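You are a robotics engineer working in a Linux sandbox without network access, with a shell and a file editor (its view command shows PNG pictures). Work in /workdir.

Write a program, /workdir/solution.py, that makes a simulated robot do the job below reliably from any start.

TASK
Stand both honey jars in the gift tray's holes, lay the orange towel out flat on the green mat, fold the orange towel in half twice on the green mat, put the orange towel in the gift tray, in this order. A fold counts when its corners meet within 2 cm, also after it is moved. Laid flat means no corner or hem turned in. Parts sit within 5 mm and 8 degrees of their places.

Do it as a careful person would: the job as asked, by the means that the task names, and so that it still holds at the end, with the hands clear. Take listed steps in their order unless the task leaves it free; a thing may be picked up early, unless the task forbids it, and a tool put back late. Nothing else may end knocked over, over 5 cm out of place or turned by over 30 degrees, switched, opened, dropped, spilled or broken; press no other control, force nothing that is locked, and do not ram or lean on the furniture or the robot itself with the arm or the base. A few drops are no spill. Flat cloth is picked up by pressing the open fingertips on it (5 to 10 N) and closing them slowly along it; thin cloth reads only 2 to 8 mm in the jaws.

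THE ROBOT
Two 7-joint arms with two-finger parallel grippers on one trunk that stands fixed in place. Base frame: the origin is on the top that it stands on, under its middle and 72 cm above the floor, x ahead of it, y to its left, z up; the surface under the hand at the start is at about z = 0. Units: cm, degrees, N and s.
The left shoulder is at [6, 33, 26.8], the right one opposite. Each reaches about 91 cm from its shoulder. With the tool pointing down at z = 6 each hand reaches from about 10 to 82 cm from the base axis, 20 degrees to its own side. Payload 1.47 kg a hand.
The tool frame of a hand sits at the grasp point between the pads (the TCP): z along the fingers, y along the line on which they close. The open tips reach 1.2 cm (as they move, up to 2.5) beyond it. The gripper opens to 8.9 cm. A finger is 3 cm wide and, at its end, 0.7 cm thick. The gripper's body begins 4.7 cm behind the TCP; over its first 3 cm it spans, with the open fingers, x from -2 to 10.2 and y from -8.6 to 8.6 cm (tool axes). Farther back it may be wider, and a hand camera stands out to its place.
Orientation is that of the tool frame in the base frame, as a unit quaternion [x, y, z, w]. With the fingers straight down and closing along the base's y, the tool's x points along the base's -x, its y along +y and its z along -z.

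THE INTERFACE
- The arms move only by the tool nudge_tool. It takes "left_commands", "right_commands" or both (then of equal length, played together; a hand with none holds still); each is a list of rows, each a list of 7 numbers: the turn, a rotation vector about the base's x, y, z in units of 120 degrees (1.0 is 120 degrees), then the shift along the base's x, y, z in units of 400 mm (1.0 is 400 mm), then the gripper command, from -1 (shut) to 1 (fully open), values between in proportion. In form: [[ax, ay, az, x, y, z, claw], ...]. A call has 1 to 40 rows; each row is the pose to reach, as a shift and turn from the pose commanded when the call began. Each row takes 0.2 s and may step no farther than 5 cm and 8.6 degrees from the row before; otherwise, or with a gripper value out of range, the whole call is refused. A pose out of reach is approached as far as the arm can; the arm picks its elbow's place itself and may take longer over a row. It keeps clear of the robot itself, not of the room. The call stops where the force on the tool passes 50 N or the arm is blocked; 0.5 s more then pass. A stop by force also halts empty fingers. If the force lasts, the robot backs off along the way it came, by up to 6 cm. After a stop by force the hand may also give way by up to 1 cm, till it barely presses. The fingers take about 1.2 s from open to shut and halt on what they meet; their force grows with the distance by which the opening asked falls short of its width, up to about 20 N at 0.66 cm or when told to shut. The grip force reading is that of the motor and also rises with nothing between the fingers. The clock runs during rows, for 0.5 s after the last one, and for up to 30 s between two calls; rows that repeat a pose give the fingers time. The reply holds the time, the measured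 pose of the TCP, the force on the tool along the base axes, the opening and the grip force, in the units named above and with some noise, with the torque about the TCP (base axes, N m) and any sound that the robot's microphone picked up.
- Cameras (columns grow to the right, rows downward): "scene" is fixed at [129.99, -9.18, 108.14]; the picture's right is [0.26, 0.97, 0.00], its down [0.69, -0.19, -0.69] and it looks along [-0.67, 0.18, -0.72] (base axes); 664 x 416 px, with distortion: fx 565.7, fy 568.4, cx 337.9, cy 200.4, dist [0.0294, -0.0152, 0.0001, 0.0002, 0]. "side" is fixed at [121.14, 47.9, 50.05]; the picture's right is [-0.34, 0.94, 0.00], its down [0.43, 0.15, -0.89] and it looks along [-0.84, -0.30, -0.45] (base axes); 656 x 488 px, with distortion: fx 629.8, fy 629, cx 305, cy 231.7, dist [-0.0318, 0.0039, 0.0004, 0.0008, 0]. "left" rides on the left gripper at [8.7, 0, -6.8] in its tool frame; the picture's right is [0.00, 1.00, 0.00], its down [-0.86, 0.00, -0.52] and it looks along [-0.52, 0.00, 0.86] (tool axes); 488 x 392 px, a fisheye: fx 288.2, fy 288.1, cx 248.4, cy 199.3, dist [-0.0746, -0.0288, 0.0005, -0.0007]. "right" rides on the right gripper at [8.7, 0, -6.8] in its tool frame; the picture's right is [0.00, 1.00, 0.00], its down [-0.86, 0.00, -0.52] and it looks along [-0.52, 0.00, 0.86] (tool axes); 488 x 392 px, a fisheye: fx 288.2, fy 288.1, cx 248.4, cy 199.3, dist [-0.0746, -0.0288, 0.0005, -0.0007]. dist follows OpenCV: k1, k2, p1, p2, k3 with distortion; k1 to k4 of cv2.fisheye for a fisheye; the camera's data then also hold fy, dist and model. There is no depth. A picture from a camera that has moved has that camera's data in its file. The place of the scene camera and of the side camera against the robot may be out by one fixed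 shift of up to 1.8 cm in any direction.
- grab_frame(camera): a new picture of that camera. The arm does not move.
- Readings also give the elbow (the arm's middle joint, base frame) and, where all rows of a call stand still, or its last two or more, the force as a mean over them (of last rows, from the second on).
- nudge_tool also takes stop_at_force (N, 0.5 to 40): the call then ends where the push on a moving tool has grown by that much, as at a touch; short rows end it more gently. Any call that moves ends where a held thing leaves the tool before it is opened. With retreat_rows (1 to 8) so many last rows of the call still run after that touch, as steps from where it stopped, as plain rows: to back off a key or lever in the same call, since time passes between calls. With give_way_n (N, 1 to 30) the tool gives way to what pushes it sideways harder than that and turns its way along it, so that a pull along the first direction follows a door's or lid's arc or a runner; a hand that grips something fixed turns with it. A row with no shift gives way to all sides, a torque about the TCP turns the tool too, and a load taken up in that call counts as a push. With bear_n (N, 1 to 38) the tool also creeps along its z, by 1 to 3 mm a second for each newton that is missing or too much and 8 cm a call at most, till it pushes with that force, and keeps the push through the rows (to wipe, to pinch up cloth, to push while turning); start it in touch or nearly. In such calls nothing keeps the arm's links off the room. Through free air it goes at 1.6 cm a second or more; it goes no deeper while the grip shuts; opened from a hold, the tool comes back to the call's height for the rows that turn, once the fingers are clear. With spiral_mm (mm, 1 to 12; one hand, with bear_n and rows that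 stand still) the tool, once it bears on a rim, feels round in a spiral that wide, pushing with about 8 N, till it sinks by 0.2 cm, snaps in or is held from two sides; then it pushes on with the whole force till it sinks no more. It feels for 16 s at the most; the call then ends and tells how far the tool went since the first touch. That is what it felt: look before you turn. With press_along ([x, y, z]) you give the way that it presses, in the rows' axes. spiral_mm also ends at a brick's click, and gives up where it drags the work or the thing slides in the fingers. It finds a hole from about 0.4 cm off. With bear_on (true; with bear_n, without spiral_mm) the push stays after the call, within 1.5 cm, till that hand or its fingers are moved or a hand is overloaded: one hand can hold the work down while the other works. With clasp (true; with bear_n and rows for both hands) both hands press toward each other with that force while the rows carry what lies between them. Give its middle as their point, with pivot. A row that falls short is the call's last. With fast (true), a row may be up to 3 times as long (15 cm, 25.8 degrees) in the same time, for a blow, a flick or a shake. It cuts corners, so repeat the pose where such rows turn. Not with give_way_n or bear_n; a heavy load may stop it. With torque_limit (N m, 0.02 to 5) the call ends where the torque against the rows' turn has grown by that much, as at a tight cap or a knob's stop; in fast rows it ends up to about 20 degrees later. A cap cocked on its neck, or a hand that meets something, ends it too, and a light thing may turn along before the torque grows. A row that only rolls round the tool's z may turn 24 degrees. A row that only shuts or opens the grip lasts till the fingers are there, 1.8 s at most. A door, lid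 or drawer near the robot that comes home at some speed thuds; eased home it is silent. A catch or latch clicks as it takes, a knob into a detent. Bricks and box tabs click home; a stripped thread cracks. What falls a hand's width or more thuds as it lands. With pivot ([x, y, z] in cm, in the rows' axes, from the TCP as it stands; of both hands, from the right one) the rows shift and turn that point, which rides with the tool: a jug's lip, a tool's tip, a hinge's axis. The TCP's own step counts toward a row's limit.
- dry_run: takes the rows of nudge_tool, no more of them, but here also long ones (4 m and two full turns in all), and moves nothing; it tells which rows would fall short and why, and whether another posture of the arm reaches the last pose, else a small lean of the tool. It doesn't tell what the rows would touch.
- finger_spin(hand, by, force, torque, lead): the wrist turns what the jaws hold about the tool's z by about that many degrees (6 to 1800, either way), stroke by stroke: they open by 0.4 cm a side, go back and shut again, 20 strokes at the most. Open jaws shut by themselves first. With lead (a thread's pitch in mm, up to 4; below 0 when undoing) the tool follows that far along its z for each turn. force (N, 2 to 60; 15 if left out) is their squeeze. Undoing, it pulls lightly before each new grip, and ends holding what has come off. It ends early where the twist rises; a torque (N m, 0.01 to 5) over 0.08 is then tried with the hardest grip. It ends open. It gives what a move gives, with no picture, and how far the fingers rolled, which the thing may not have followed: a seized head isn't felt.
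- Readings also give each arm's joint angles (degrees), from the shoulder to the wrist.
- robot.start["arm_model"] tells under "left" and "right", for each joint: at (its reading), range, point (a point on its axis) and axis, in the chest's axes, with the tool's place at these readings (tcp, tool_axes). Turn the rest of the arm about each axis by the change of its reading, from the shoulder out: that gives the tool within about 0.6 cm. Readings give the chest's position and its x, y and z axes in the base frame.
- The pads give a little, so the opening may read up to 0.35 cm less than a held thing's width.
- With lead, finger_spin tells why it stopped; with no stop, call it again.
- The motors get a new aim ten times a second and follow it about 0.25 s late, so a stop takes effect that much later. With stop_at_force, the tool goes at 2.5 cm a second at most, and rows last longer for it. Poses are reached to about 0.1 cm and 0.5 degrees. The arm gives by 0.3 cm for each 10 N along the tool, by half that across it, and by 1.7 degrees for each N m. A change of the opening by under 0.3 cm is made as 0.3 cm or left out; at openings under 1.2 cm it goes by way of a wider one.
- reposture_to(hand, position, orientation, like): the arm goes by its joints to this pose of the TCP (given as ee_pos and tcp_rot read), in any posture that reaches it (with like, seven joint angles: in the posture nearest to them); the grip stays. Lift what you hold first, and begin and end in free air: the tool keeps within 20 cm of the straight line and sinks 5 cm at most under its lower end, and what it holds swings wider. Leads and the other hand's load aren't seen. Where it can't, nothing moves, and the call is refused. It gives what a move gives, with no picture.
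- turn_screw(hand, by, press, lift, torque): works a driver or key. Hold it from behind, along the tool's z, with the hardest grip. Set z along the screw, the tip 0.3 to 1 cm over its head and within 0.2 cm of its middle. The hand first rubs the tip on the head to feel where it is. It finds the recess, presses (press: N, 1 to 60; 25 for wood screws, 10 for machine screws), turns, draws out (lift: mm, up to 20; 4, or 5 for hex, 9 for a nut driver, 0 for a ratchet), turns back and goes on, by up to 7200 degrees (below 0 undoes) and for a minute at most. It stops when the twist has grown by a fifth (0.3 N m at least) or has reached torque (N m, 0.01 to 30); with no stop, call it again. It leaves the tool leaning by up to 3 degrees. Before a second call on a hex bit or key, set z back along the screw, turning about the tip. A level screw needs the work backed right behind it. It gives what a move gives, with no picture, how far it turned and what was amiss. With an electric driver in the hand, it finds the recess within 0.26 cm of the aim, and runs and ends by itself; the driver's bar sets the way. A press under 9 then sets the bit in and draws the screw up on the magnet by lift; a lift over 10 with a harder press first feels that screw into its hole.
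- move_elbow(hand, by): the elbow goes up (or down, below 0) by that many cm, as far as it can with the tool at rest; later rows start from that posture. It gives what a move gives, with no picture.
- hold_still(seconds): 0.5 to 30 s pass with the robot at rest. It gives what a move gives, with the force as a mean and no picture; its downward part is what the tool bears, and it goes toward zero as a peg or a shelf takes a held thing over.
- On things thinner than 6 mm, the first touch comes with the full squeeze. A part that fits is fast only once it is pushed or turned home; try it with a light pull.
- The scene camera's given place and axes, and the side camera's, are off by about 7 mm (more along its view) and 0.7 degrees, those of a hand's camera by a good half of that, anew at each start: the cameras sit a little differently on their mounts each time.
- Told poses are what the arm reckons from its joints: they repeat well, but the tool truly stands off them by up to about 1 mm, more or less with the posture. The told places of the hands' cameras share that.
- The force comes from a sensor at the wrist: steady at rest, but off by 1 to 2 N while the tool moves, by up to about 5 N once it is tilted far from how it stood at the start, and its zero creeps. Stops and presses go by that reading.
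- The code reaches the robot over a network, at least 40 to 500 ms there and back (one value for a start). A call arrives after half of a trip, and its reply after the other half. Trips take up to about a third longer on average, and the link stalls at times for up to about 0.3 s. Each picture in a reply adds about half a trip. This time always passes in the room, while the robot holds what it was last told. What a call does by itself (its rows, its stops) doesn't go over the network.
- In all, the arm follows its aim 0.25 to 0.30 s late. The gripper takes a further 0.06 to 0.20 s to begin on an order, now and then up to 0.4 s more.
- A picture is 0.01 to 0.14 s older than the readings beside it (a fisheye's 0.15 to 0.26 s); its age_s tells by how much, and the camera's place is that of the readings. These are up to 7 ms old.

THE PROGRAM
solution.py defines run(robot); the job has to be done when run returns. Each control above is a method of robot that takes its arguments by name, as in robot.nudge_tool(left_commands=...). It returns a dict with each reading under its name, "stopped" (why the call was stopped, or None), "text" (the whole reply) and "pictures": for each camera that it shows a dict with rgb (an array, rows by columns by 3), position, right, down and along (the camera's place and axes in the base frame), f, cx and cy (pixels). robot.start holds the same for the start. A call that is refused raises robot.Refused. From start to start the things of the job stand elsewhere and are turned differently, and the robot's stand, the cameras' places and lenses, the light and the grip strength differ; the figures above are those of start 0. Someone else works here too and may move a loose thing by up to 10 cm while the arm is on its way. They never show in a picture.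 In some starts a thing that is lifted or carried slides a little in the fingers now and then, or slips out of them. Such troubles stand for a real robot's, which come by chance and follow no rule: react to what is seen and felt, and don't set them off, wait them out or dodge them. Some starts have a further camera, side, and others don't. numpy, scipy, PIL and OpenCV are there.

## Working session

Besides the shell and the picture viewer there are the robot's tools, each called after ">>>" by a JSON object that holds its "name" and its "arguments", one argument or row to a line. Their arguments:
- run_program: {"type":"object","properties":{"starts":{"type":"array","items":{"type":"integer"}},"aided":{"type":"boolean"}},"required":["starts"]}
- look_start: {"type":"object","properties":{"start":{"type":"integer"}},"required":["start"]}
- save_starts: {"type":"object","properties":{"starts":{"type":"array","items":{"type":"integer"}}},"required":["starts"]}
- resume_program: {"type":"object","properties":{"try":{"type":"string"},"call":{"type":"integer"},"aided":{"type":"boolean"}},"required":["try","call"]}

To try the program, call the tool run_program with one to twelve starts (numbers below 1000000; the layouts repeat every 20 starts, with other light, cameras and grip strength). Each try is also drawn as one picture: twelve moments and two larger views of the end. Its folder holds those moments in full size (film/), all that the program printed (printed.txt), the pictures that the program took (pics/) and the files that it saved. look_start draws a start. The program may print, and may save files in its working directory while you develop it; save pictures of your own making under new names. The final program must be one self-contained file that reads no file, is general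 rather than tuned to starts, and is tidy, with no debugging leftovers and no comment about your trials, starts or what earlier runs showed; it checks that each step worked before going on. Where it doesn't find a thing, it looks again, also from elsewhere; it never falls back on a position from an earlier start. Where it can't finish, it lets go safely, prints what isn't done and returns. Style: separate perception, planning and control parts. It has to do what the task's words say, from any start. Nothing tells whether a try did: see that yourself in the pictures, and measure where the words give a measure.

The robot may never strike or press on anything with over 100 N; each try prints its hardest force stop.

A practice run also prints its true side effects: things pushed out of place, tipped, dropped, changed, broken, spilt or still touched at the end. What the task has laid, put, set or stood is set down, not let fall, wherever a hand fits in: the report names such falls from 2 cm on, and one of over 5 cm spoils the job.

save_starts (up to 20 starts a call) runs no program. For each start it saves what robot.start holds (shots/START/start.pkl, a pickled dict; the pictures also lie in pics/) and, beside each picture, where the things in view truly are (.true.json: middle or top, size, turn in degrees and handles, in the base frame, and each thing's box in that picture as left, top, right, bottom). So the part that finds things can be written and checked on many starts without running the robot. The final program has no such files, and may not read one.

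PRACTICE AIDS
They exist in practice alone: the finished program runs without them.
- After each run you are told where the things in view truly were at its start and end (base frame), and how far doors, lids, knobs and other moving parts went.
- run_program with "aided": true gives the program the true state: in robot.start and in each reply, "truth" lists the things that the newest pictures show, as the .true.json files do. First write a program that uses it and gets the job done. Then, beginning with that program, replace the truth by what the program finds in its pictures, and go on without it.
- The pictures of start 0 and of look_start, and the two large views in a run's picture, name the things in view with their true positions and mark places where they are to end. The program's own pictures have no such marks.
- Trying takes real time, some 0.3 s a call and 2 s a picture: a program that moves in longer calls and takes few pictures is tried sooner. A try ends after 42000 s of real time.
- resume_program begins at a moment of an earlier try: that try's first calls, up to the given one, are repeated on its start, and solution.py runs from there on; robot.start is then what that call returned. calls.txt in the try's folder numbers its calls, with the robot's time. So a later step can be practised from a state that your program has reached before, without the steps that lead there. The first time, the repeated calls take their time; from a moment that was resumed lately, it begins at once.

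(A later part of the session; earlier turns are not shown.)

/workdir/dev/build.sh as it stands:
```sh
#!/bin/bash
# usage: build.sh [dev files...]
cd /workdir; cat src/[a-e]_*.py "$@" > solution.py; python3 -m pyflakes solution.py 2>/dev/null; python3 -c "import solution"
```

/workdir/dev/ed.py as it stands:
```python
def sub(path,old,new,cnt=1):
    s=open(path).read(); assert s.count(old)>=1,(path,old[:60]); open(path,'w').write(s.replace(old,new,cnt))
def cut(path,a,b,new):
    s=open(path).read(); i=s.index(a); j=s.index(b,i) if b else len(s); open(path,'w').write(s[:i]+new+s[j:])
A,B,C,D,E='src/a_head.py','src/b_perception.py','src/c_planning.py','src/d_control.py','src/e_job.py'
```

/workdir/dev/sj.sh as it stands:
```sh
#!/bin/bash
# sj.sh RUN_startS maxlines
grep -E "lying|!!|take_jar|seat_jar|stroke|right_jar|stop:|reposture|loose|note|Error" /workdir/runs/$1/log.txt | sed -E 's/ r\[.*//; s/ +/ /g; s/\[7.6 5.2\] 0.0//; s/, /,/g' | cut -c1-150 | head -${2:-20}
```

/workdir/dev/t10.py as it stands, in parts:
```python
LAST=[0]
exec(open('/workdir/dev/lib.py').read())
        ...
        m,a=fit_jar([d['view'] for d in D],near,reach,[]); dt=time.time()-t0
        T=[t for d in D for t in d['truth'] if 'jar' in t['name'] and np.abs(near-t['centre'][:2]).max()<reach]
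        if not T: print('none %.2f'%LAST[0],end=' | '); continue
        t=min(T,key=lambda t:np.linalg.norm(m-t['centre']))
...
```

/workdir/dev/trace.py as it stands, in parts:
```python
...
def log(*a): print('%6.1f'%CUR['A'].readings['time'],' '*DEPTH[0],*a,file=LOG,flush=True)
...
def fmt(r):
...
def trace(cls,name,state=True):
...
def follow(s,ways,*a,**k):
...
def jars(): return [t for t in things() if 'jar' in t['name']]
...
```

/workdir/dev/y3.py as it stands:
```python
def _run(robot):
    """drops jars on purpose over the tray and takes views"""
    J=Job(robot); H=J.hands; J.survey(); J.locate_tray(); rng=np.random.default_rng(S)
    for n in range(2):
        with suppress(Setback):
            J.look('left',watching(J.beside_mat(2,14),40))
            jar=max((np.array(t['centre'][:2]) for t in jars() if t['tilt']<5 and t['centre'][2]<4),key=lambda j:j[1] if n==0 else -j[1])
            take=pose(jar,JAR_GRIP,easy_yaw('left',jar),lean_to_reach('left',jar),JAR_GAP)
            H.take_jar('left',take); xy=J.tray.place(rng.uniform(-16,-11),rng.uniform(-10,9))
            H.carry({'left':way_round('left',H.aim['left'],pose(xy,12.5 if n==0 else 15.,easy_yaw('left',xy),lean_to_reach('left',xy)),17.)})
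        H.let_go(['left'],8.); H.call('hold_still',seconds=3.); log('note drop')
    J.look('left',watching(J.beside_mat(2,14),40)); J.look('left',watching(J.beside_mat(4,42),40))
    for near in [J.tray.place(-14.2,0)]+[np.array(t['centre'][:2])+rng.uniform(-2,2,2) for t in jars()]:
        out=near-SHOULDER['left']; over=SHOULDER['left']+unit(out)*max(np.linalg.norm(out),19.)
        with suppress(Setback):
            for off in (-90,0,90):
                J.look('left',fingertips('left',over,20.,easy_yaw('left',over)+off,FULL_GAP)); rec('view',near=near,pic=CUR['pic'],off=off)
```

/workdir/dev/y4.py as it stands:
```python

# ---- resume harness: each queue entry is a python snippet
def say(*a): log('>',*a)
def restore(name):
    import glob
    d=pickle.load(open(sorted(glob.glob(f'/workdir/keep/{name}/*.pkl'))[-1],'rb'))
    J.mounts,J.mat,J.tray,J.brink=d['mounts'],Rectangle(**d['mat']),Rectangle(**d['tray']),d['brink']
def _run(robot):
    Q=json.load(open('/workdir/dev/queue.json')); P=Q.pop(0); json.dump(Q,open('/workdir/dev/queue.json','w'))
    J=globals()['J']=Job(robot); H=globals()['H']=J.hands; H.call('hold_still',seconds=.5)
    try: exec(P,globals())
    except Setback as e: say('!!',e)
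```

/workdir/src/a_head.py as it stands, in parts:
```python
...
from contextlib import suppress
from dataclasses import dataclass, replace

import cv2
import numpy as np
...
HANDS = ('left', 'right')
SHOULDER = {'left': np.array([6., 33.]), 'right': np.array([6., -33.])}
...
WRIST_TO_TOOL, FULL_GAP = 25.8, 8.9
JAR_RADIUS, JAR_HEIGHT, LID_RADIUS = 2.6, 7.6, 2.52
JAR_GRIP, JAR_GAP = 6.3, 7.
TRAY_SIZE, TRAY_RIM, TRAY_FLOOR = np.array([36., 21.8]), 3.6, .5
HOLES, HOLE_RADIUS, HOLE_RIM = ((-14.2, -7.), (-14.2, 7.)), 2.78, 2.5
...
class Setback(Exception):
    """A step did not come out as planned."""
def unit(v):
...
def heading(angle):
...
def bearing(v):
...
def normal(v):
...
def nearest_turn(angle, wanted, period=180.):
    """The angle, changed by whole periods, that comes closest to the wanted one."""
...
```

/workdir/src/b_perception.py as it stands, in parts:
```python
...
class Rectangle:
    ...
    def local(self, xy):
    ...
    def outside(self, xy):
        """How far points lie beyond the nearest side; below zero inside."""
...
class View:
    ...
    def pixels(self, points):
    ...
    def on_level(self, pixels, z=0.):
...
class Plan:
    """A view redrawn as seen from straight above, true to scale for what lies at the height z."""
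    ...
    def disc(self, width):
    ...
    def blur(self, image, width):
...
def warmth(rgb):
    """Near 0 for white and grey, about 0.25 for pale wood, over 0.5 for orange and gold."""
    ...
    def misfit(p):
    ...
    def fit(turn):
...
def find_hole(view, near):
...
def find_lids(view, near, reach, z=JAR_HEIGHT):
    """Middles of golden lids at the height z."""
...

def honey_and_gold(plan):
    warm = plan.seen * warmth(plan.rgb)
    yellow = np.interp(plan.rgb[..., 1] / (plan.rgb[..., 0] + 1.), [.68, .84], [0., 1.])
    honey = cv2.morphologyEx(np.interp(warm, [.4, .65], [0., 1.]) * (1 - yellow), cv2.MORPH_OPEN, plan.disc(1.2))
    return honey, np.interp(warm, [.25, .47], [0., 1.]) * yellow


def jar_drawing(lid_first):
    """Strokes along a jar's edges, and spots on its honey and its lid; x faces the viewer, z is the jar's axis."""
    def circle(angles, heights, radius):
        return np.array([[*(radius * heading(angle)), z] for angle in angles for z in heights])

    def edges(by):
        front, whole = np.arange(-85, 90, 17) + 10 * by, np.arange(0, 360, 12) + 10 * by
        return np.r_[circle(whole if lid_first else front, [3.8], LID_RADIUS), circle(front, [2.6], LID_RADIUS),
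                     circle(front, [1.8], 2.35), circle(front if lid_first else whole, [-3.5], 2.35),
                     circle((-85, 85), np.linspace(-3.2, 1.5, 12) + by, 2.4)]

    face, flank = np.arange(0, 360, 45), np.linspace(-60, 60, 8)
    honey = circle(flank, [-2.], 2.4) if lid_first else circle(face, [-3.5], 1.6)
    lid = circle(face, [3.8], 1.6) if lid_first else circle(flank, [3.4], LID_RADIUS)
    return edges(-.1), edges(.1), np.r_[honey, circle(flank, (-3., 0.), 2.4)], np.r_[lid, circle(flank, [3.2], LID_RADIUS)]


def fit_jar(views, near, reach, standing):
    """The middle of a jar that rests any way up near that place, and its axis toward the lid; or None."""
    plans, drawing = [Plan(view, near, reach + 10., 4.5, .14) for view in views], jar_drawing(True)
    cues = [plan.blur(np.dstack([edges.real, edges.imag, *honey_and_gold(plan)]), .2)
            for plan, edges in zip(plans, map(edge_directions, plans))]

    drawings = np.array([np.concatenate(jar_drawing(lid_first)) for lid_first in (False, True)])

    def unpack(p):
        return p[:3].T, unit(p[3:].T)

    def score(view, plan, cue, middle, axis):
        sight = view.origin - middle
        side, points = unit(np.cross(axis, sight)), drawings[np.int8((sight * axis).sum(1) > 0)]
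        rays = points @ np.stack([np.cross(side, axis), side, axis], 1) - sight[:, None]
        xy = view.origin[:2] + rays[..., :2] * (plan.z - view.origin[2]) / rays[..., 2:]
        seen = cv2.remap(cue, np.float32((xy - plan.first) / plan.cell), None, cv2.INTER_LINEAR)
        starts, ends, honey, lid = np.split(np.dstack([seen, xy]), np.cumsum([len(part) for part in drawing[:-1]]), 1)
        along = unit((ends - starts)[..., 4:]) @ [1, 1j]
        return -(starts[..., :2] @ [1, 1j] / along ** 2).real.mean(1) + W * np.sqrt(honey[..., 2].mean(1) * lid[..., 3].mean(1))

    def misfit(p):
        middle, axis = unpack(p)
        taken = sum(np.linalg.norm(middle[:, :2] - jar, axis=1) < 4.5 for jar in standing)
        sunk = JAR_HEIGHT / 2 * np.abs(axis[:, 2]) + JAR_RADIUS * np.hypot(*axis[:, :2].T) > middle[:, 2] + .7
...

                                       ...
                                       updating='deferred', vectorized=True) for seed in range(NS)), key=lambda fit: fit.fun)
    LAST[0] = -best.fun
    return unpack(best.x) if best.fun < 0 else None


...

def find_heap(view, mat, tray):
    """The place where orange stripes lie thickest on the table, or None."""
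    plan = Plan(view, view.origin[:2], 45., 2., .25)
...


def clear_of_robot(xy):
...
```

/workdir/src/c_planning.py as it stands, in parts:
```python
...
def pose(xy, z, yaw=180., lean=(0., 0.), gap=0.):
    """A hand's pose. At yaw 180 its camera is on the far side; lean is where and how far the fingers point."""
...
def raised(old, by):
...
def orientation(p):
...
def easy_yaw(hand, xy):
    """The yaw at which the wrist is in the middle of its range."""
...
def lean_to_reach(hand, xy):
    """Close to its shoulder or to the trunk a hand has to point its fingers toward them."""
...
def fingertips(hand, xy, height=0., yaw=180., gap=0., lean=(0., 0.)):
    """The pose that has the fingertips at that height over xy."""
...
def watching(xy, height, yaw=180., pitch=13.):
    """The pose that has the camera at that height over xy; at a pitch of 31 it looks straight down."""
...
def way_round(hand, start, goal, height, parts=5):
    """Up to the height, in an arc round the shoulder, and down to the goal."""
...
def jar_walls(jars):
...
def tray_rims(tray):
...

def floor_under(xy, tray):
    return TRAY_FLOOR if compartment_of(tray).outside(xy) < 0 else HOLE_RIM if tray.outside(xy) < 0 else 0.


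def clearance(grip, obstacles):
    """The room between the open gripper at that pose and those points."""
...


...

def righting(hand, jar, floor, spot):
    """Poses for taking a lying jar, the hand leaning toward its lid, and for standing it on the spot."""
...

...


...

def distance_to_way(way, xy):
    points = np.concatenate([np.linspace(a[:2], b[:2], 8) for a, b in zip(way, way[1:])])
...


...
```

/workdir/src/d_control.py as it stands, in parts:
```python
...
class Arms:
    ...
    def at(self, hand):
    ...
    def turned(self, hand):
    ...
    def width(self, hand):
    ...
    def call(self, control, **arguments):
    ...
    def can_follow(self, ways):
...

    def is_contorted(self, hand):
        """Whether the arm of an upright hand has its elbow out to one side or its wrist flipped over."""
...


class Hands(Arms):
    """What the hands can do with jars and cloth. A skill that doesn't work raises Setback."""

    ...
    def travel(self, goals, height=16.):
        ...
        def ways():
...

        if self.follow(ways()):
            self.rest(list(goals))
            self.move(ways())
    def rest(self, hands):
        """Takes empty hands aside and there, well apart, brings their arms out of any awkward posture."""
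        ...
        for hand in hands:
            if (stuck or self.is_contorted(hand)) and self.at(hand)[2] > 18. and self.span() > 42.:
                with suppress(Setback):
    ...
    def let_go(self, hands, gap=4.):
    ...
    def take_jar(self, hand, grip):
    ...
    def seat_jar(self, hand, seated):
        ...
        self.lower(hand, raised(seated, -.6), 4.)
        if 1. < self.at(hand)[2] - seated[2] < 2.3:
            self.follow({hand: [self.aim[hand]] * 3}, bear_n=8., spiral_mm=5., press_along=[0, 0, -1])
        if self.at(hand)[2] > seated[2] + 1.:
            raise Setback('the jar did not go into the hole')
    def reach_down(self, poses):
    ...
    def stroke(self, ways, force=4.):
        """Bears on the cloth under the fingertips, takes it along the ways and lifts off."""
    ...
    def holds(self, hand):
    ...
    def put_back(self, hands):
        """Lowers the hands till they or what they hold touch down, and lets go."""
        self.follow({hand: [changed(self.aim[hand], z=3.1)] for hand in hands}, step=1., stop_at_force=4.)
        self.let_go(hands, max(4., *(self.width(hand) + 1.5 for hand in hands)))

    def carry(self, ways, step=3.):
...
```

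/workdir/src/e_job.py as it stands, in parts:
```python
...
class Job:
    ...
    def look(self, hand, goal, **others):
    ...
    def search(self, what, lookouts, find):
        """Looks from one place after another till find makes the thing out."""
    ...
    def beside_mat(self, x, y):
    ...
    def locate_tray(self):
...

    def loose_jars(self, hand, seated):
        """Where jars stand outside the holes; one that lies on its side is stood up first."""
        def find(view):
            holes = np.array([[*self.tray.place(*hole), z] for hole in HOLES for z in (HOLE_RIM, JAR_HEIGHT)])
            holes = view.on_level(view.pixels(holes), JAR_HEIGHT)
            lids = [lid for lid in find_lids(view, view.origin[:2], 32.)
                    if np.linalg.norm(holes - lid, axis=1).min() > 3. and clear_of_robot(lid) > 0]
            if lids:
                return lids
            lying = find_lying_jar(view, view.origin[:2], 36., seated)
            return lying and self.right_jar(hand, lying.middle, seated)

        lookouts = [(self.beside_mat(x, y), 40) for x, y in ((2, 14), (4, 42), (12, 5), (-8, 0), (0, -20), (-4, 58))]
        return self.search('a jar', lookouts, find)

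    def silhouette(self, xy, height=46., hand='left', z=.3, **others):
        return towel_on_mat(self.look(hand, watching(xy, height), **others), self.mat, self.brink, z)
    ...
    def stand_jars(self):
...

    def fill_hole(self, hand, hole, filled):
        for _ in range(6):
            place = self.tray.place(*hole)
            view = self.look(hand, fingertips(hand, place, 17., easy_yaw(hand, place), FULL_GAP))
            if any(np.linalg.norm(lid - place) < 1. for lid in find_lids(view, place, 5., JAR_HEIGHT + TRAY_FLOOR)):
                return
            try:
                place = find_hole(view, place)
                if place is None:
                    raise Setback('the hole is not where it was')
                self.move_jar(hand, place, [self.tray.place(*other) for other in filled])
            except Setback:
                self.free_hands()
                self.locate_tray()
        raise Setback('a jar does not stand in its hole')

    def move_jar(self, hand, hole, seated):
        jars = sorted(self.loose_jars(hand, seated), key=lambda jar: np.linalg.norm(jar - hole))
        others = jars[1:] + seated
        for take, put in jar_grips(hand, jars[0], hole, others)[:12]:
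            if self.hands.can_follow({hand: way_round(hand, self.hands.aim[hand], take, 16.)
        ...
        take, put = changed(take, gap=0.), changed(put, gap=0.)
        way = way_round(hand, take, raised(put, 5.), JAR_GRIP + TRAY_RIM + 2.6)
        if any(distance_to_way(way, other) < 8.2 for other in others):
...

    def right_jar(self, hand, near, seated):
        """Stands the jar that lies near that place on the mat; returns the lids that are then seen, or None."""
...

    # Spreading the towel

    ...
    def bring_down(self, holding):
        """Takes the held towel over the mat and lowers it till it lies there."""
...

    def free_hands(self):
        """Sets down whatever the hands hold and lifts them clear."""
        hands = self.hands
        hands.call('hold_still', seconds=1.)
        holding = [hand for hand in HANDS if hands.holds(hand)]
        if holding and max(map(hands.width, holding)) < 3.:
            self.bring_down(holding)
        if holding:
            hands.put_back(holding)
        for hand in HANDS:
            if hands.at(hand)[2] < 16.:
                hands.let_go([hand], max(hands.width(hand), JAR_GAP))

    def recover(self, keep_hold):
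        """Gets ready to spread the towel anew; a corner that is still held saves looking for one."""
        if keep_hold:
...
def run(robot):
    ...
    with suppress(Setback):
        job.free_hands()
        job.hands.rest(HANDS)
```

```bash
cd /workdir && python3 - <<'E'
exec(open('dev/ed.py').read())
sub(B,'''    honey = cv2.morphologyEx(np.interp(warm, [.4, .65], [0., 1.]) * (1 - yellow), cv2.MORPH_OPEN, plan.disc(1.2))
    return honey, np.interp(warm, [.25, .47], [0., 1.]) * yellow
''','''    return np.interp(warm, [.42, .66], [0., 1.]) * (1 - yellow), np.interp(warm, [.25, .47], [0., 1.]) * yellow
''')
sub(B,"        return -(starts[..., :2] @ [1, 1j] / along ** 2).real.mean(1) + W","        DBG.append(np.array([-(starts[..., :2] @ [1, 1j] / along ** 2).real.mean(1)[0],honey[..., 2].mean(1)[0],lid[..., 3].mean(1)[0]]))\n        return -(starts[..., :2] @ [1, 1j] / along ** 2).real.mean(1) + W")
sub(B,"    LAST[0] = -best.fun\n","    LAST[0] = -best.fun; misfit(best.x[:,None])\n")
sub('dev/t10.py','LAST=[0]','LAST=[0];DBG=[]')
sub('dev/t10.py',"        T=[t for","        print(np.mean(DBG[-3:],0),end=' ')\n        T=[t for")
sub('dev/t10.py',"print('none %.2f'%LAST[0],","print('none %.2f'%LAST[0],D[0]['tray'].local(m[:2]),m[2].round(),a,")
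E
python3 dev/t10.py .7,70,40,3 | sed 's/ yaw-\?[0-9]*//g; s/ tilt//g'
```

```text
1: [0.53 0.46 0.53] 0.87 d0.4 52/52 | [0.54 0.29 0.6 ] 0.80 d0.2 54/52 | [0.71 0.06 0.52] 0.81 d0.4 7/0 | 
3: [0.42 0.67 0.16] none 0.64 [-13.63  -6.57] 4.0 [-0.33 -0.42 -0.85] | [0.52 0.61 0.37] 0.85 d0.3 88/90 | [0.77 0.13 0.53] 0.93 d0.1 1/0 | 
7: [0.49 0.64 0.65] 0.94 d0.7 57/58 | [0.51 0.61 0.69] 0.96 d0.7 57/58 | [0.57 0.34 0.59] 0.86 d0.5 50/50 | 
9: [0.54 0.69 0.53] 0.96 d0.2 51/50 | [0.52 0.47 0.47] 0.84 d0.3 92/90 | [0.54 0.63 0.53] 0.95 d0.2 49/50 | 
14: [0.47 0.53 0.19] none 0.69 [-14.57  -6.82] 4.0 [-0.27 -0.51 -0.82] | [0.73 0.41 0.11] 0.86 d0.6 174/180 | 
25: [0.62 0.75 0.47] 1.03 d0.3 59/61 | [0.5  0.63 0.54] 0.91 d0.3 87/90 | [0.55 0.8  0.49] 0.99 d0.3 60/61 | 
32: [0.46 0.6  0.22] none 0.70 [-13.62  -6.85] 4.0 [-0.1  -0.37 -0.92] | [0.73 0.32 0.28] 0.94 d0.3 177/180 | [0.71 0.13 0.6 ] 0.88 d0.6 8/0 | 
2.431124210357666
```

```bash
cd /workdir && python3 - <<'E'
exec(open('dev/ed.py').read())
sub(B,'''    return np.interp(warm, [.42, .66], [0., 1.]) * (1 - yellow), np''','''    bright = np.interp(plan.rgb[..., 0] / (np.percentile(plan.rgb[..., 0], 80) + 1.), [.4, .6], [0., 1.])
    return np.interp(warm, [.42, .66], [0., 1.]) * (1 - yellow) * bright, np''')
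sub('dev/t10.py',"        print(np.mean(DBG[-3:],0),end=' ')\n","")
sub('dev/t8.py','LAST=[0]','LAST=[0];DBG=[]')
E
python3 dev/t10.py .7,70,40,3 | sed 's/ yaw-\?[0-9]*//g; s/ tilt//g'; python3 dev/t8.py
```

```text
1: 0.86 d0.4 51/52 | 0.76 d0.2 53/52 | 0.79 d0.4 7/0 | 
3: none 0.52 [-13.85  -7.73] 3.0 [ 0.96 -0.13 -0.25] | 0.84 d0.4 87/90 | 0.93 d0.1 1/0 | 
7: 0.89 d0.7 57/58 | 0.92 d0.7 57/58 | 0.85 d0.4 50/50 | 
9: 0.83 d0.2 51/50 | 0.81 d0.3 91/90 | 0.91 d0.2 49/50 | 
14: none 0.54 [-14.83  -7.79] 4.0 [-0.3  -0.53 -0.79] | 0.86 d0.5 174/180 | 
25: 0.98 d0.3 58/61 | 0.90 d0.3 87/90 | 0.97 d0.3 59/61 | 
32: none 0.53 [-13.98  -7.94] 3.0 [-1.    0.05 -0.01] | 0.93 d0.3 176/180 | 0.81 d0.2 2/0 | 
2.453944206237793
1 2 0.83J 0.48t 0.83J | 1 2 1.12J 0.90J 0.55t | 
3 2 0.75J 0.46t 0.91J 0.42t | 3 2 1.16J 0.85J | 
7 2 0.56t 0.60J 0.66t | 7 2 0.75J 0.60x | 
9 2 0.50t 0.82J 0.83J 0.46x 0.35t | 9 2 1.14J 0.73J 0.64t 0.58t | 
14 2 0.47t | 14 2 1.09J 0.76t | 
25 2 1.21J 1.20J 0.47t 0.38t 0.52x | 25 2 1.08J 0.91J | 
32 2 1.01J 0.50t 0.80J | 32 2 1.01J 1.02J | 
```

```bash
cd /workdir && grep -h -E "seat_jar" runs/0[2-6]*/log.txt | sed -E 's/.* l\[[-0-9.]+,[-0-9.]+,([-0-9.]+)\].*/\1/' | sort -n | uniq -c | tr '\n' ';'; grep -l "did not go into" runs/*/log.txt
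```

```text
      2 6.7;     55 6.8;     25 6.9;      4 7.0;      1 7.1;      3 7.2;      3 7.3;      2 7.4;      2 7.5;      1 7.6;      1 7.7;      1 7.8;      1 9.2;      1 11.3;runs/031_start11/log.txt
runs/031_start9/log.txt
runs/070_start16/log.txt
```

```bash
cd /workdir && python3 - <<'E'
exec(open('dev/ed.py').read())
cut(B,'def honey_and_gold','def find_heap(','''def honey_and_gold(plan):
    """How much each cell looks like honey and like a lid, from 0 to 1."""
    warm, red = plan.seen * warmth(plan.rgb), plan.rgb[..., 0] + 1.
    yellow = np.interp(plan.rgb[..., 1] / red, [.68, .84], [0., 1.])
    bright = np.interp(red / np.percentile(red, 80), [.4, .6], [0., 1.])
    return np.interp(warm, [.42, .66], [0., 1.]) * (1 - yellow) * bright, np.interp(warm, [.25, .47], [0., 1.]) * yellow


def jar_drawing(lid_first):
    """Starts and ends of strokes along a jar's edges, spots on its honey and spots on its lid.

    z is the jar's axis and x faces the viewer, who sees either its lid or its base.
    """
    def circle(angles, heights, radius):
        return np.array([[*(radius * heading(angle)), z] for angle in angles for z in heights])

    def edges(by):
        front, whole = np.arange(-85, 90, 17) + 10 * by, np.arange(0, 360, 12) + 10 * by
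        return np.r_[circle(whole if lid_first else front, [3.8], LID_RADIUS), circle(front, [2.6], LID_RADIUS),
                     circle(front, [1.8], 2.35), circle(front if lid_first else whole, [-3.5], 2.35),
                     circle((-85, 85), np.linspace(-3.2, 1.5, 12) + by, 2.4)]

    face, flank = np.arange(0, 360, 45), np.linspace(-60, 60, 8)
    honey = circle(flank, [-2.], 2.4) if lid_first else circle(face, [-3.5], 1.6)
    lid = circle(face, [3.8], 1.6) if lid_first else circle(flank, [3.4], LID_RADIUS)
    return edges(-.1), edges(.1), np.r_[honey, circle(flank, (-3., 0.), 2.4)], np.r_[lid, circle(flank, [3.2], LID_RADIUS)]


def fit_jar(views, near, reach, standing):
    """The middle of a jar that rests any way up near that place, and its axis toward the lid; or None."""
    plans = [Plan(view, near, reach + 10., 4.5, .14) for view in views]
    cues = [plan.blur(np.dstack([edges.real, edges.imag, *honey_and_gold(plan)]), .2)
            for plan, edges in zip(plans, map(edge_directions, plans))]
    drawings = np.array([np.concatenate(jar_drawing(lid_first)) for lid_first in (False, True)])
    parts = np.cumsum([len(part) for part in jar_drawing(True)])[:-1]

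    def score(view, plan, cue, middle, axis):
        sight = view.origin - middle
        side, points = unit(np.cross(axis, sight)), drawings[np.int8((sight * axis).sum(1) > 0)]
        rays = points @ np.stack([np.cross(side, axis), side, axis], 1) - sight[:, None]
        xy = view.origin[:2] + rays[..., :2] * (plan.z - view.origin[2]) / rays[..., 2:]
        seen = cv2.remap(cue, np.float32((xy - plan.first) / plan.cell), None, cv2.INTER_LINEAR)
        starts, ends, honey, lid = np.split(np.dstack([seen, xy]), parts, 1)
        edges = -(starts[..., :2] @ [1, 1j] * (unit((ends - starts)[..., 4:]) @ [1, -1j]) ** 2).real
        return edges.mean(1) + .7 * np.sqrt(honey[..., 2].mean(1) * lid[..., 3].mean(1))

    def misfit(p):
        middle, axis = p[:3].T, unit(p[3:].T)
        taken = sum(np.linalg.norm(middle[:, :2] - jar, axis=1) < 4.5 for jar in standing)
        sunk = JAR_HEIGHT / 2 * np.abs(axis[:, 2]) + JAR_RADIUS * np.hypot(*axis[:, :2].T) > middle[:, 2] + .7
        return taken + sunk - np.mean([score(*each, middle, axis) for each in zip(views, plans, cues)], axis=0)

    bounds = [*zip(near - reach, near + reach), (2.2, 7.8), (-1., 1.), (-1., 1.), (-1., 1.)]
    best = min((differential_evolution(misfit, bounds, maxiter=70, popsize=40, seed=seed, polish=False,
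                                       updating='deferred', vectorized=True) for seed in range(len(views))),
               key=lambda fit: fit.fun)
    return (best.x[:3], unit(best.x[3:])) if best.fun < -.65 else None


def find_stray_jars(view, standing):
    """Roughly where jars seem to rest, any way up, apart from the standing ones."""
    plan = Plan(view, view.origin[:2], 36., JAR_HEIGHT / 2, .25)
    density = plan.blur(sum(honey_and_gold(plan)), 1.5)
    for jar in standing:
        density[np.linalg.norm(plan.xy - view.on_level(view.pixels(np.r_[jar, JAR_GRIP]), plan.z), axis=-1) < 4.5] = 0.
    peaks = (density > .2) & (density >= cv2.dilate(density, plan.disc(7.)))
    fits = (fit_jar([view], near, 3., standing) for near in plan.xy[peaks][np.argsort(-density[peaks])][:4])
    return [fit[0][:2] for fit in fits if fit]


''')
cut(C,'def floor_under','def clearance','')
cut(C,'def righting(','def distance_to_way','''def rightings(hand, middle, axis, spot, obstacles):
    """Pairs of poses for taking a fallen jar and for holding it over the spot, turned by up to 90 degrees toward upright."""
    tilt, easy = np.degrees(np.arccos(axis[2])), easy_yaw(hand, middle[:2])
    turn, needed = tilt if tilt < 80 else 90. if tilt < 105 else tilt - 90., lean_to_reach(hand, middle[:2])
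    lids = [bearing(axis)] if 15 < tilt < 165 else easy + np.array([180., 135., 225., 90., 270.])
    for side, lid, depth in product((1, -1), lids, (1., 1.9)):
        yaw = nearest_turn(lid + 90. + 90. * side, easy, 360.)
        pitch = np.clip(needed @ heading(yaw), side * turn - 70., side * turn + 45.)
        take = pose(middle[:2], middle[2], yaw, needed + (pitch - needed @ heading(yaw)) * heading(yaw), JAR_GAP)
        take[:3] += (.3 + axis[2]) * axis - orientation(take).apply([0, 0, depth])
        if abs(yaw - easy) < 150. and clearance(take, obstacles) > .15:
            pitch -= side * turn
            yaw = easy_yaw(hand, spot) - 90. * (pitch < -15.)
            yield take, pose(spot, 9., yaw, pitch * heading(yaw))


def freeing(hand, middle, axis, spot, obstacles):
    """Poses between which the fingers, astride a lying jar, slide it into the open."""
    offsets = middle[:2] - obstacles[:, :2]
    distances = np.linalg.norm(offsets, axis=1)
    shift = 3.5 * unit(unit(distances ** -4) @ offsets) if distances.min() < 8. else 6. * unit(spot - middle[:2])
    yaw = nearest_turn(bearing(axis), easy_yaw(hand, middle[:2]))
    return [fingertips(hand, xy, middle[2] + .75 * JAR_RADIUS, yaw, 3.5) for xy in (middle[:2], middle[:2] + shift)]


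''')
sub(A,'from dataclasses import dataclass, replace\n','from dataclasses import dataclass, replace\nfrom itertools import product\n')
cut(E,'    def loose_jars','    def silhouette','''    def loose_jars(self, hand, seated):
        """Where jars stand beside the tray; if there are none, one that has fallen is stood there first."""
        def find(view):
            lids = [lid for lid in find_lids(view, view.origin[:2], 32.)
                    if self.tray.outside(view.on_level(view.pixels(np.r_[lid, JAR_HEIGHT]), HOLE_RIM)) > -1.
                    and self.tray.outside(lid) > 1. and clear_of_robot(lid) > 0]
            righted = (self.right_jar(hand, near, 5., seated) for near in ([] if lids else find_stray_jars(view, seated)))
            return lids or next(([jar] for jar in righted if jar is not None), None)

        lookouts = [(self.beside_mat(x, y), 40) for x, y in ((2, 14), (4, 42), (8, -5), (-8, 0), (0, -20), (-12, 55))]
        return self.search('a jar', lookouts, find)

''')
cut(E,'    def right_jar','    # Spreading the towel','''    def right_jar(self, hand, near, reach, seated):
        """Stands the jar that has fallen near that place on the mat and returns where; None if there is no jar."""
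        hands, spot = self.hands, SHOULDER[hand] + 46. * unit(self.mat.middle + [13., -15.] - SHOULDER[hand])
        obstacles = np.r_[tray_rims(self.tray), jar_walls(seated)]
        for _ in range(6):
            over = SHOULDER[hand] + unit(near - SHOULDER[hand]) * np.clip(np.linalg.norm(near - SHOULDER[hand]), 19., 62.)
            views = [self.look(hand, fingertips(hand, over, 20., easy_yaw(hand, over) + off, FULL_GAP)) for off in (-90, 0, 90)]
            jar = fit_jar(views, near, reach, seated)
            if jar is None:
                return None
            middle, axis = jar
            if axis[2] > .95 and np.linalg.norm(middle[:2] - spot) < 6.:
                return middle[:2]
            for take, put in rightings(hand, middle, axis, spot, obstacles):
                if hands.can_follow({hand: way_round(hand, hands.aim[hand], take, 16.)}):
                    hands.take_jar(hand, take)
                    hands.carry({hand: way_round(hand, hands.aim[hand], put, 17. if self.tray.outside(near) < 9. else 8.)})
                    hands.put_back([hand])
                    hands.rest([hand])
                    near, reach = spot, 7.
                    break
            else:
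                start, end = freeing(hand, middle, axis, spot, obstacles)
                hands.reach_down({hand: raised(start, .5)})
                hands.stroke({hand: [end]}, 3.)
                near, reach = end[:2], 7.
        raise Setback('a jar lies on its side')

''')
sub(E,'''            try:
                place = find_hole''','''            try:
                place = find_hole''')
cut(E,'    def fill_hole','    def move_jar','''    def fill_hole(self, hand, hole, filled):
        for _ in range(7):
            place, seated = self.tray.place(*hole), [self.tray.place(*other) for other in filled]
            view = self.look(hand, fingertips(hand, place, 17., easy_yaw(hand, place), FULL_GAP))
            if any(np.linalg.norm(lid - place) < 1. for lid in find_lids(view, place, 5., JAR_HEIGHT + TRAY_FLOOR)):
                return
            try:
                place = find_hole(view, place)
                if place is None:
                    raise Setback('the hole is not where it was')
                self.move_jar(hand, place, seated)
            except Setback:
                self.free_hands()
                self.locate_tray()
                with suppress(Setback):
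                    self.right_jar(hand, self.tray.place(*np.mean(HOLES, axis=0)), 9., seated)
                self.free_hands()
        raise Setback('a jar does not stand in its hole')

''')
sub(E,"JAR_GRIP + TRAY_RIM + 2.6","JAR_GRIP + TRAY_RIM + 2.")
cut(E,'    def free_hands','    def recover','''    def free_hands(self):
        """Sets down whatever the hands hold and takes them aside."""
        hands = self.hands
        hands.call('hold_still', seconds=1.)
        holding = [hand for hand in HANDS if hands.holds(hand)]
        if holding and max(map(hands.width, holding)) < 3.:
            self.bring_down(holding)
        if holding:
            hands.put_back(holding)
        for hand in HANDS:
            if hands.at(hand)[2] < 16.:
                hands.let_go([hand], max(hands.width(hand), JAR_GAP))
        hands.rest(HANDS)

''')
sub(E,"        self.free_hands()\n        self.hands.rest(HANDS)\n","        self.free_hands()\n")
sub(E,"        job.free_hands()\n        job.hands.rest(HANDS)\n","        job.free_hands()\n")
sub(D,"if 1. < self.at(hand)[2] - seated[2] < 2.3:","if 1.4 < self.at(hand)[2] - seated[2] < 2.8:")
sub(D,"> seated[2] + 1.:","> seated[2] + 1.6:")
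sub(D,"max(4., *(self.width(hand) + 1.5 for hand in hands))","max(4., *(self.width(hand) + 2.2 for hand in hands))")
cut(D,'    def is_contorted','class Hands','''    def contortion(self, hand):
        """How awkwardly the arm stands: over 1 with the elbow far out to one side or the wrist flipped over."""
        wrist = self.at(hand) - self.turned(hand).apply([0, 0, WRIST_TO_TOOL])
        aside = (self.readings[hand + '_elbow'][:2] - SHOULDER[hand]) @ normal(unit(wrist[:2] - SHOULDER[hand]))
        return max(abs(aside) / 24., abs(self.readings[hand + '_joint angles'][4]) / 125.)


''')
sub(D,"(stuck or self.is_contorted(hand))","(stuck or self.contortion(hand) > .4)")
sub(D,"        if self.follow(ways()):\n","        if max(map(self.contortion, goals)) > 1. or self.follow(ways()):\n")
cut('dev/trace.py','_flj=',None,'''_fj=fit_jar
def fit_jar(v,*a):
    r=_fj(v,*a)
    if len(v)>1: log('lying',fmt(r),[(t['centre'],t['tilt']) for t in jars() if np.linalg.norm(a[0]-t['centre'][:2])<12])
    return r
''')
s=open('dev/y3.py').read(); s=s[:s.index("    J.look('left',watching(J.beside_mat(2,14),40)); J.look")].replace('for n in range(2)','for n in range(1+(S in(7,9,25,32)))')
open('dev/y3.py','w').write(s+"    with suppress(Setback): J.stand_jars()\n    J.free_hands()\n")
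E
dev/build.sh dev/trace.py dev/y3.py
```

```text
(no output)
```

>>> {"name": "run_program", "arguments": {
  "starts": [1,7,9,25,32],
  "aided": true
}}

```text
start 1: the program ran to its end; ended at 118 s after 60 calls; force stops 0; side effects: none; picture: runs/072_start1/film.png
truly, at the start (base frame, cm): little honey jar middle [32.7, 19.0, 3.8], turned 65.0 degrees; little honey jar middle [39.1, 28.3, 3.8], turned 114.0 degrees; orange towel middle [44.5, -22.0, 2.1], its own corners [[33.7, -31.2, 0.6], [35.2, -22.8, 0.1], [56.4, -16.7, 0.7], [40.2, -26.2, 5.6]], 20% lying open; green mat top [35.0, 10.5, 0.0], turned 90.0 degrees; gift tray top [42.5, 48.0, 0.5], turned 90.0 degrees; gift tray middle [39.0, 48.0, 1.8], turned 90.0 degrees
truly, at the end (base frame, cm): little honey jar middle [24.9, 40.9, 4.3], turned 115.0 degrees; little honey jar middle [24.9, 54.9, 4.3], turned 180.0 degrees; orange towel middle [44.5, -22.0, 2.1], its own corners [[33.7, -31.2, 0.6], [35.2, -22.8, 0.1], [56.4, -16.7, 0.7], [40.2, -26.2, 5.6]], 20% lying open; green mat top [35.0, 10.5, 0.0], turned 90.0 degrees; gift tray top [42.5, 48.0, 0.5], turned 90.0 degrees; gift tray middle [39.0, 48.0, 1.8], turned 90.0 degrees

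start 7: the program ran to its end; ended at 264 s after 101 calls; force stops 0; side effects: none; picture: runs/072_start7/film.png
truly, at the start (base frame, cm): little honey jar middle [20.7, 20.6, 3.8], turned 114.0 degrees; little honey jar middle [23.7, 31.7, 3.8], turned 69.0 degrees; orange towel middle [29.5, -17.0, 2.1], its own corners [[18.7, -26.2, 0.6], [20.3, -17.8, 0.1], [41.4, -11.7, 0.7], [25.2, -21.2, 5.6]], 20% lying open; green mat top [20.0, 15.5, 0.0], turned 90.0 degrees; gift tray top [27.5, 53.0, 0.5], turned 90.0 degrees; gift tray middle [24.0, 53.0, 1.8], turned 90.0 degrees
truly, at the end (base frame, cm): little honey jar middle [10.0, 59.7, 4.3], turned -1.0 degrees; little honey jar middle [9.9, 46.0, 4.3], turned 167.0 degrees; orange towel middle [29.5, -17.0, 2.1], its own corners [[18.7, -26.2, 0.6], [20.3, -17.8, 0.1], [41.4, -11.6, 0.7], [25.3, -21.2, 5.6]], 19% lying open; green mat top [20.0, 15.5, 0.0], turned 90.0 degrees; gift tray top [27.5, 53.0, 0.5], turned 90.0 degrees; gift tray middle [24.0, 53.0, 1.8], turned 90.0 degrees

start 9: the program ran to its end; ended at 670 s after 257 calls; force stops 0; side effects: none; picture: runs/072_start9/film.png
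truly, at the start (base frame, cm): little honey jar middle [31.9, 21.9, 3.8], turned 71.0 degrees; little honey jar middle [35.3, 31.6, 3.8], turned 54.0 degrees; orange towel middle [39.5, -17.0, 2.1], its own corners [[28.7, -26.2, 0.6], [30.3, -17.8, 0.1], [51.4, -11.7, 0.7], [35.2, -21.2, 5.6]], 20% lying open; green mat top [30.0, 15.5, 0.0], turned 90.0 degrees; gift tray top [37.5, 53.0, 0.5], turned 90.0 degrees; gift tray middle [34.0, 53.0, 1.8], turned 90.0 degrees
truly, at the end (base frame, cm): little honey jar middle [0.6, 57.1, 2.6], turned -104.0 degrees; little honey jar middle [19.4, 44.9, 4.3], turned -165.0 degrees; orange towel middle [39.5, -17.0, 2.1], its own corners [[28.7, -26.2, 0.6], [30.3, -17.8, 0.1], [51.4, -11.7, 0.7], [35.2, -21.2, 5.6]], 20% lying open; green mat top [30.0, 15.5, 0.0], turned 90.0 degrees; gift tray top [37.2, 52.5, 0.5], turned 91.0 degrees; gift tray middle [33.7, 52.4, 1.8], turned 91.0 degrees

start 25: the program ran to its end; ended at 338 s after 143 calls; force stops 0; side effects: none; picture: runs/072_start25/film.png
truly, at the start (base frame, cm): little honey jar middle [44.4, 11.8, 3.8], turned 92.0 degrees; little honey jar middle [42.7, 20.5, 3.8], turned 116.0 degrees; orange towel middle [49.5, -27.0, 2.1], its own corners [[38.7, -36.2, 0.6], [40.2, -27.8, 0.1], [61.4, -21.7, 0.7], [45.2, -31.2, 5.6]], 20% lying open; green mat top [40.0, 5.5, 0.0], turned 90.0 degrees; gift tray top [47.5, 43.0, 0.5], turned 90.0 degrees; gift tray middle [44.0, 43.0, 1.8], turned 90.0 degrees
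truly, at the end (base frame, cm): little honey jar middle [30.0, 50.0, 4.3], turned -153.0 degrees; little honey jar middle [29.8, 36.1, 4.3], turned -36.0 degrees; orange towel middle [49.5, -27.0, 2.1], its own corners [[38.7, -36.2, 0.6], [40.2, -27.8, 0.1], [61.4, -21.7, 0.7], [45.2, -31.2, 5.6]], 20% lying open; green mat top [40.0, 5.5, 0.0], turned 90.0 degrees; gift tray top [47.5, 43.0, 0.5], turned 90.0 degrees; gift tray middle [44.0, 43.0, 1.8], turned 90.0 degrees

start 32: the program ran to its end; ended at 261 s after 114 calls; force stops 0; side effects: none; picture: runs/072_start32/film.png
truly, at the start (base frame, cm): little honey jar middle [43.3, 15.1, 3.8], turned 74.0 degrees; little honey jar middle [38.1, 25.2, 3.8], turned 78.0 degrees; orange towel middle [49.5, -27.0, 2.1], its own corners [[38.7, -36.2, 0.6], [40.3, -27.8, 0.1], [61.4, -21.7, 0.7], [45.3, -31.1, 5.6]], 20% lying open; green mat top [40.0, 5.5, 0.0], turned 90.0 degrees; gift tray top [47.4, 43.0, 0.5], turned 90.0 degrees; gift tray middle [44.0, 43.0, 1.8], turned 90.0 degrees
truly, at the end (base frame, cm): little honey jar middle [29.8, 50.0, 4.3], turned 39.0 degrees; little honey jar middle [29.8, 35.8, 4.3], turned 28.0 degrees; orange towel middle [49.5, -27.0, 2.1], its own corners [[38.7, -36.2, 0.6], [40.3, -27.8, 0.1], [61.4, -21.7, 0.7], [45.3, -31.1, 5.6]], 20% lying open; green mat top [40.0, 5.5, 0.0], turned 90.0 degrees; gift tray top [47.3, 43.0, 0.5], turned 90.0 degrees; gift tray middle [43.9, 43.0, 1.8], turned 90.0 degrees
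```

```bash
cd /workdir; dev/sj.sh 072_start9 200 | awk '$1>80' | grep -v -E "loose|right_jar|reposture" | cut -c1-130 | head -24; for s in 7 25 32; do echo == $s;  dev/sj.sh 072_start$s 200 | awk '$1>80' | grep -E "lying|!!|stop|stroke" | sed -E 's/\[\(.*//' | cut -c1-110; done
```

```text
 87.6 note drop
 114.0 lying [18.8 45.8 5. ] [-0.7 0.2 0.7] [([18.8,46.1,5.1],45)]
 123.6 take_jar l[18.2,46.2,6.8] w5.36
 168.4 lying [39.8 2.2 4.1] [ 0. -0. 1.] [([40.0,2.0,3.8],0)]
 183.5 take_jar l[39.9,2.1,6.3] w5.16
 195.2 stop: stopped in row 3 (left hand): it sank and bears again,or is held from two sides; the commanded pose is now th l[19.3,
 195.2 seat_jar l[19.3,44.8,7.3] w5.12
 223.4 lying [([19.4,44.9,4.3],0)]
 237.7 !! move_jar the jar is not where it was l[7.1,56.5,19.0] w8.88
 261.3 lying [([19.4,44.9,4.3],0)]
 295.9 lying [([19.4,44.9,4.3],0)]
 310.6 !! move_jar the jar is not where it was l[7.1,56.6,19.0] w8.88
 332.9 lying [([19.4,44.9,4.3],0)]
 363.0 !! move_jar the jar is not where it was l[7.2,56.5,19.0] w8.88
 385.3 lying [([19.4,44.9,4.3],0)]
 415.3 !! move_jar the jar is not where it was l[7.2,56.5,19.0] w8.88
 438.8 lying [([19.4,44.9,4.3],0)]
 473.4 lying [([19.4,44.9,4.3],0)]
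 487.9 !! move_jar the jar is not where it was l[7.1,56.5,19.0] w8.88
 510.3 lying [([19.4,44.9,4.3],0)]
 544.7 lying [([19.4,44.9,4.3],0)]
 559.3 !! move_jar the jar is not where it was l[7.2,56.4,19.0] w8.88
 582.7 lying [([19.4,44.9,4.3],0)]
 617.5 lying [([19.4,44.9,4.3],0)]
== 7
 148.1 lying 
 170.3 lying [ 8.8 59.8 4.2] [-0.7 -0.1 0.7] 
 224.2 lying [34.7 -3.1 3.7] [0. 0.1 1. ] 
 252.5 stop: stopped in row 3 (left hand): it sank and bears again,or is held from two sides; the commanded po
== 25
 104.9 lying [58.7 44.9 3.2] [-0. 1. -0.] 
 113.1 stroke l[55.2,44.8,13.6] w3.48
 128.0 lying [57. 45.1 3. ] [-0. 1. 0.1] 
 136.4 stroke l[53.6,44.7,13.6] w3.48
 151.2 lying [55.5 45. 2.9] [-0. 1. 0.1] 
 201.4 lying [38.5 0.8 4. ] [0.1 0.1 1. ] 
 250.4 lying [29.6 36.7 4.1] [0.1 0.9 0.5] 
 298.4 lying [39.1 1.1 4. ] [0.1 0.1 1. ] 
== 32
 105.6 lying [30.2 35.1 3.9] [ 0. -0.8 0.6] 
 145.4 lying [39.7 2.6 3.9] [0. 0. 1.] 
 169.6 stop: stopped in row 3 (left hand): it sank and bears again,or is held from two sides; the commanded po
 194.0 lying [29. 43.6 6.3] [0. 0. 1.] 
 232.3 lying [40.2 1.8 3.9] [0. 0. 1.] 
```

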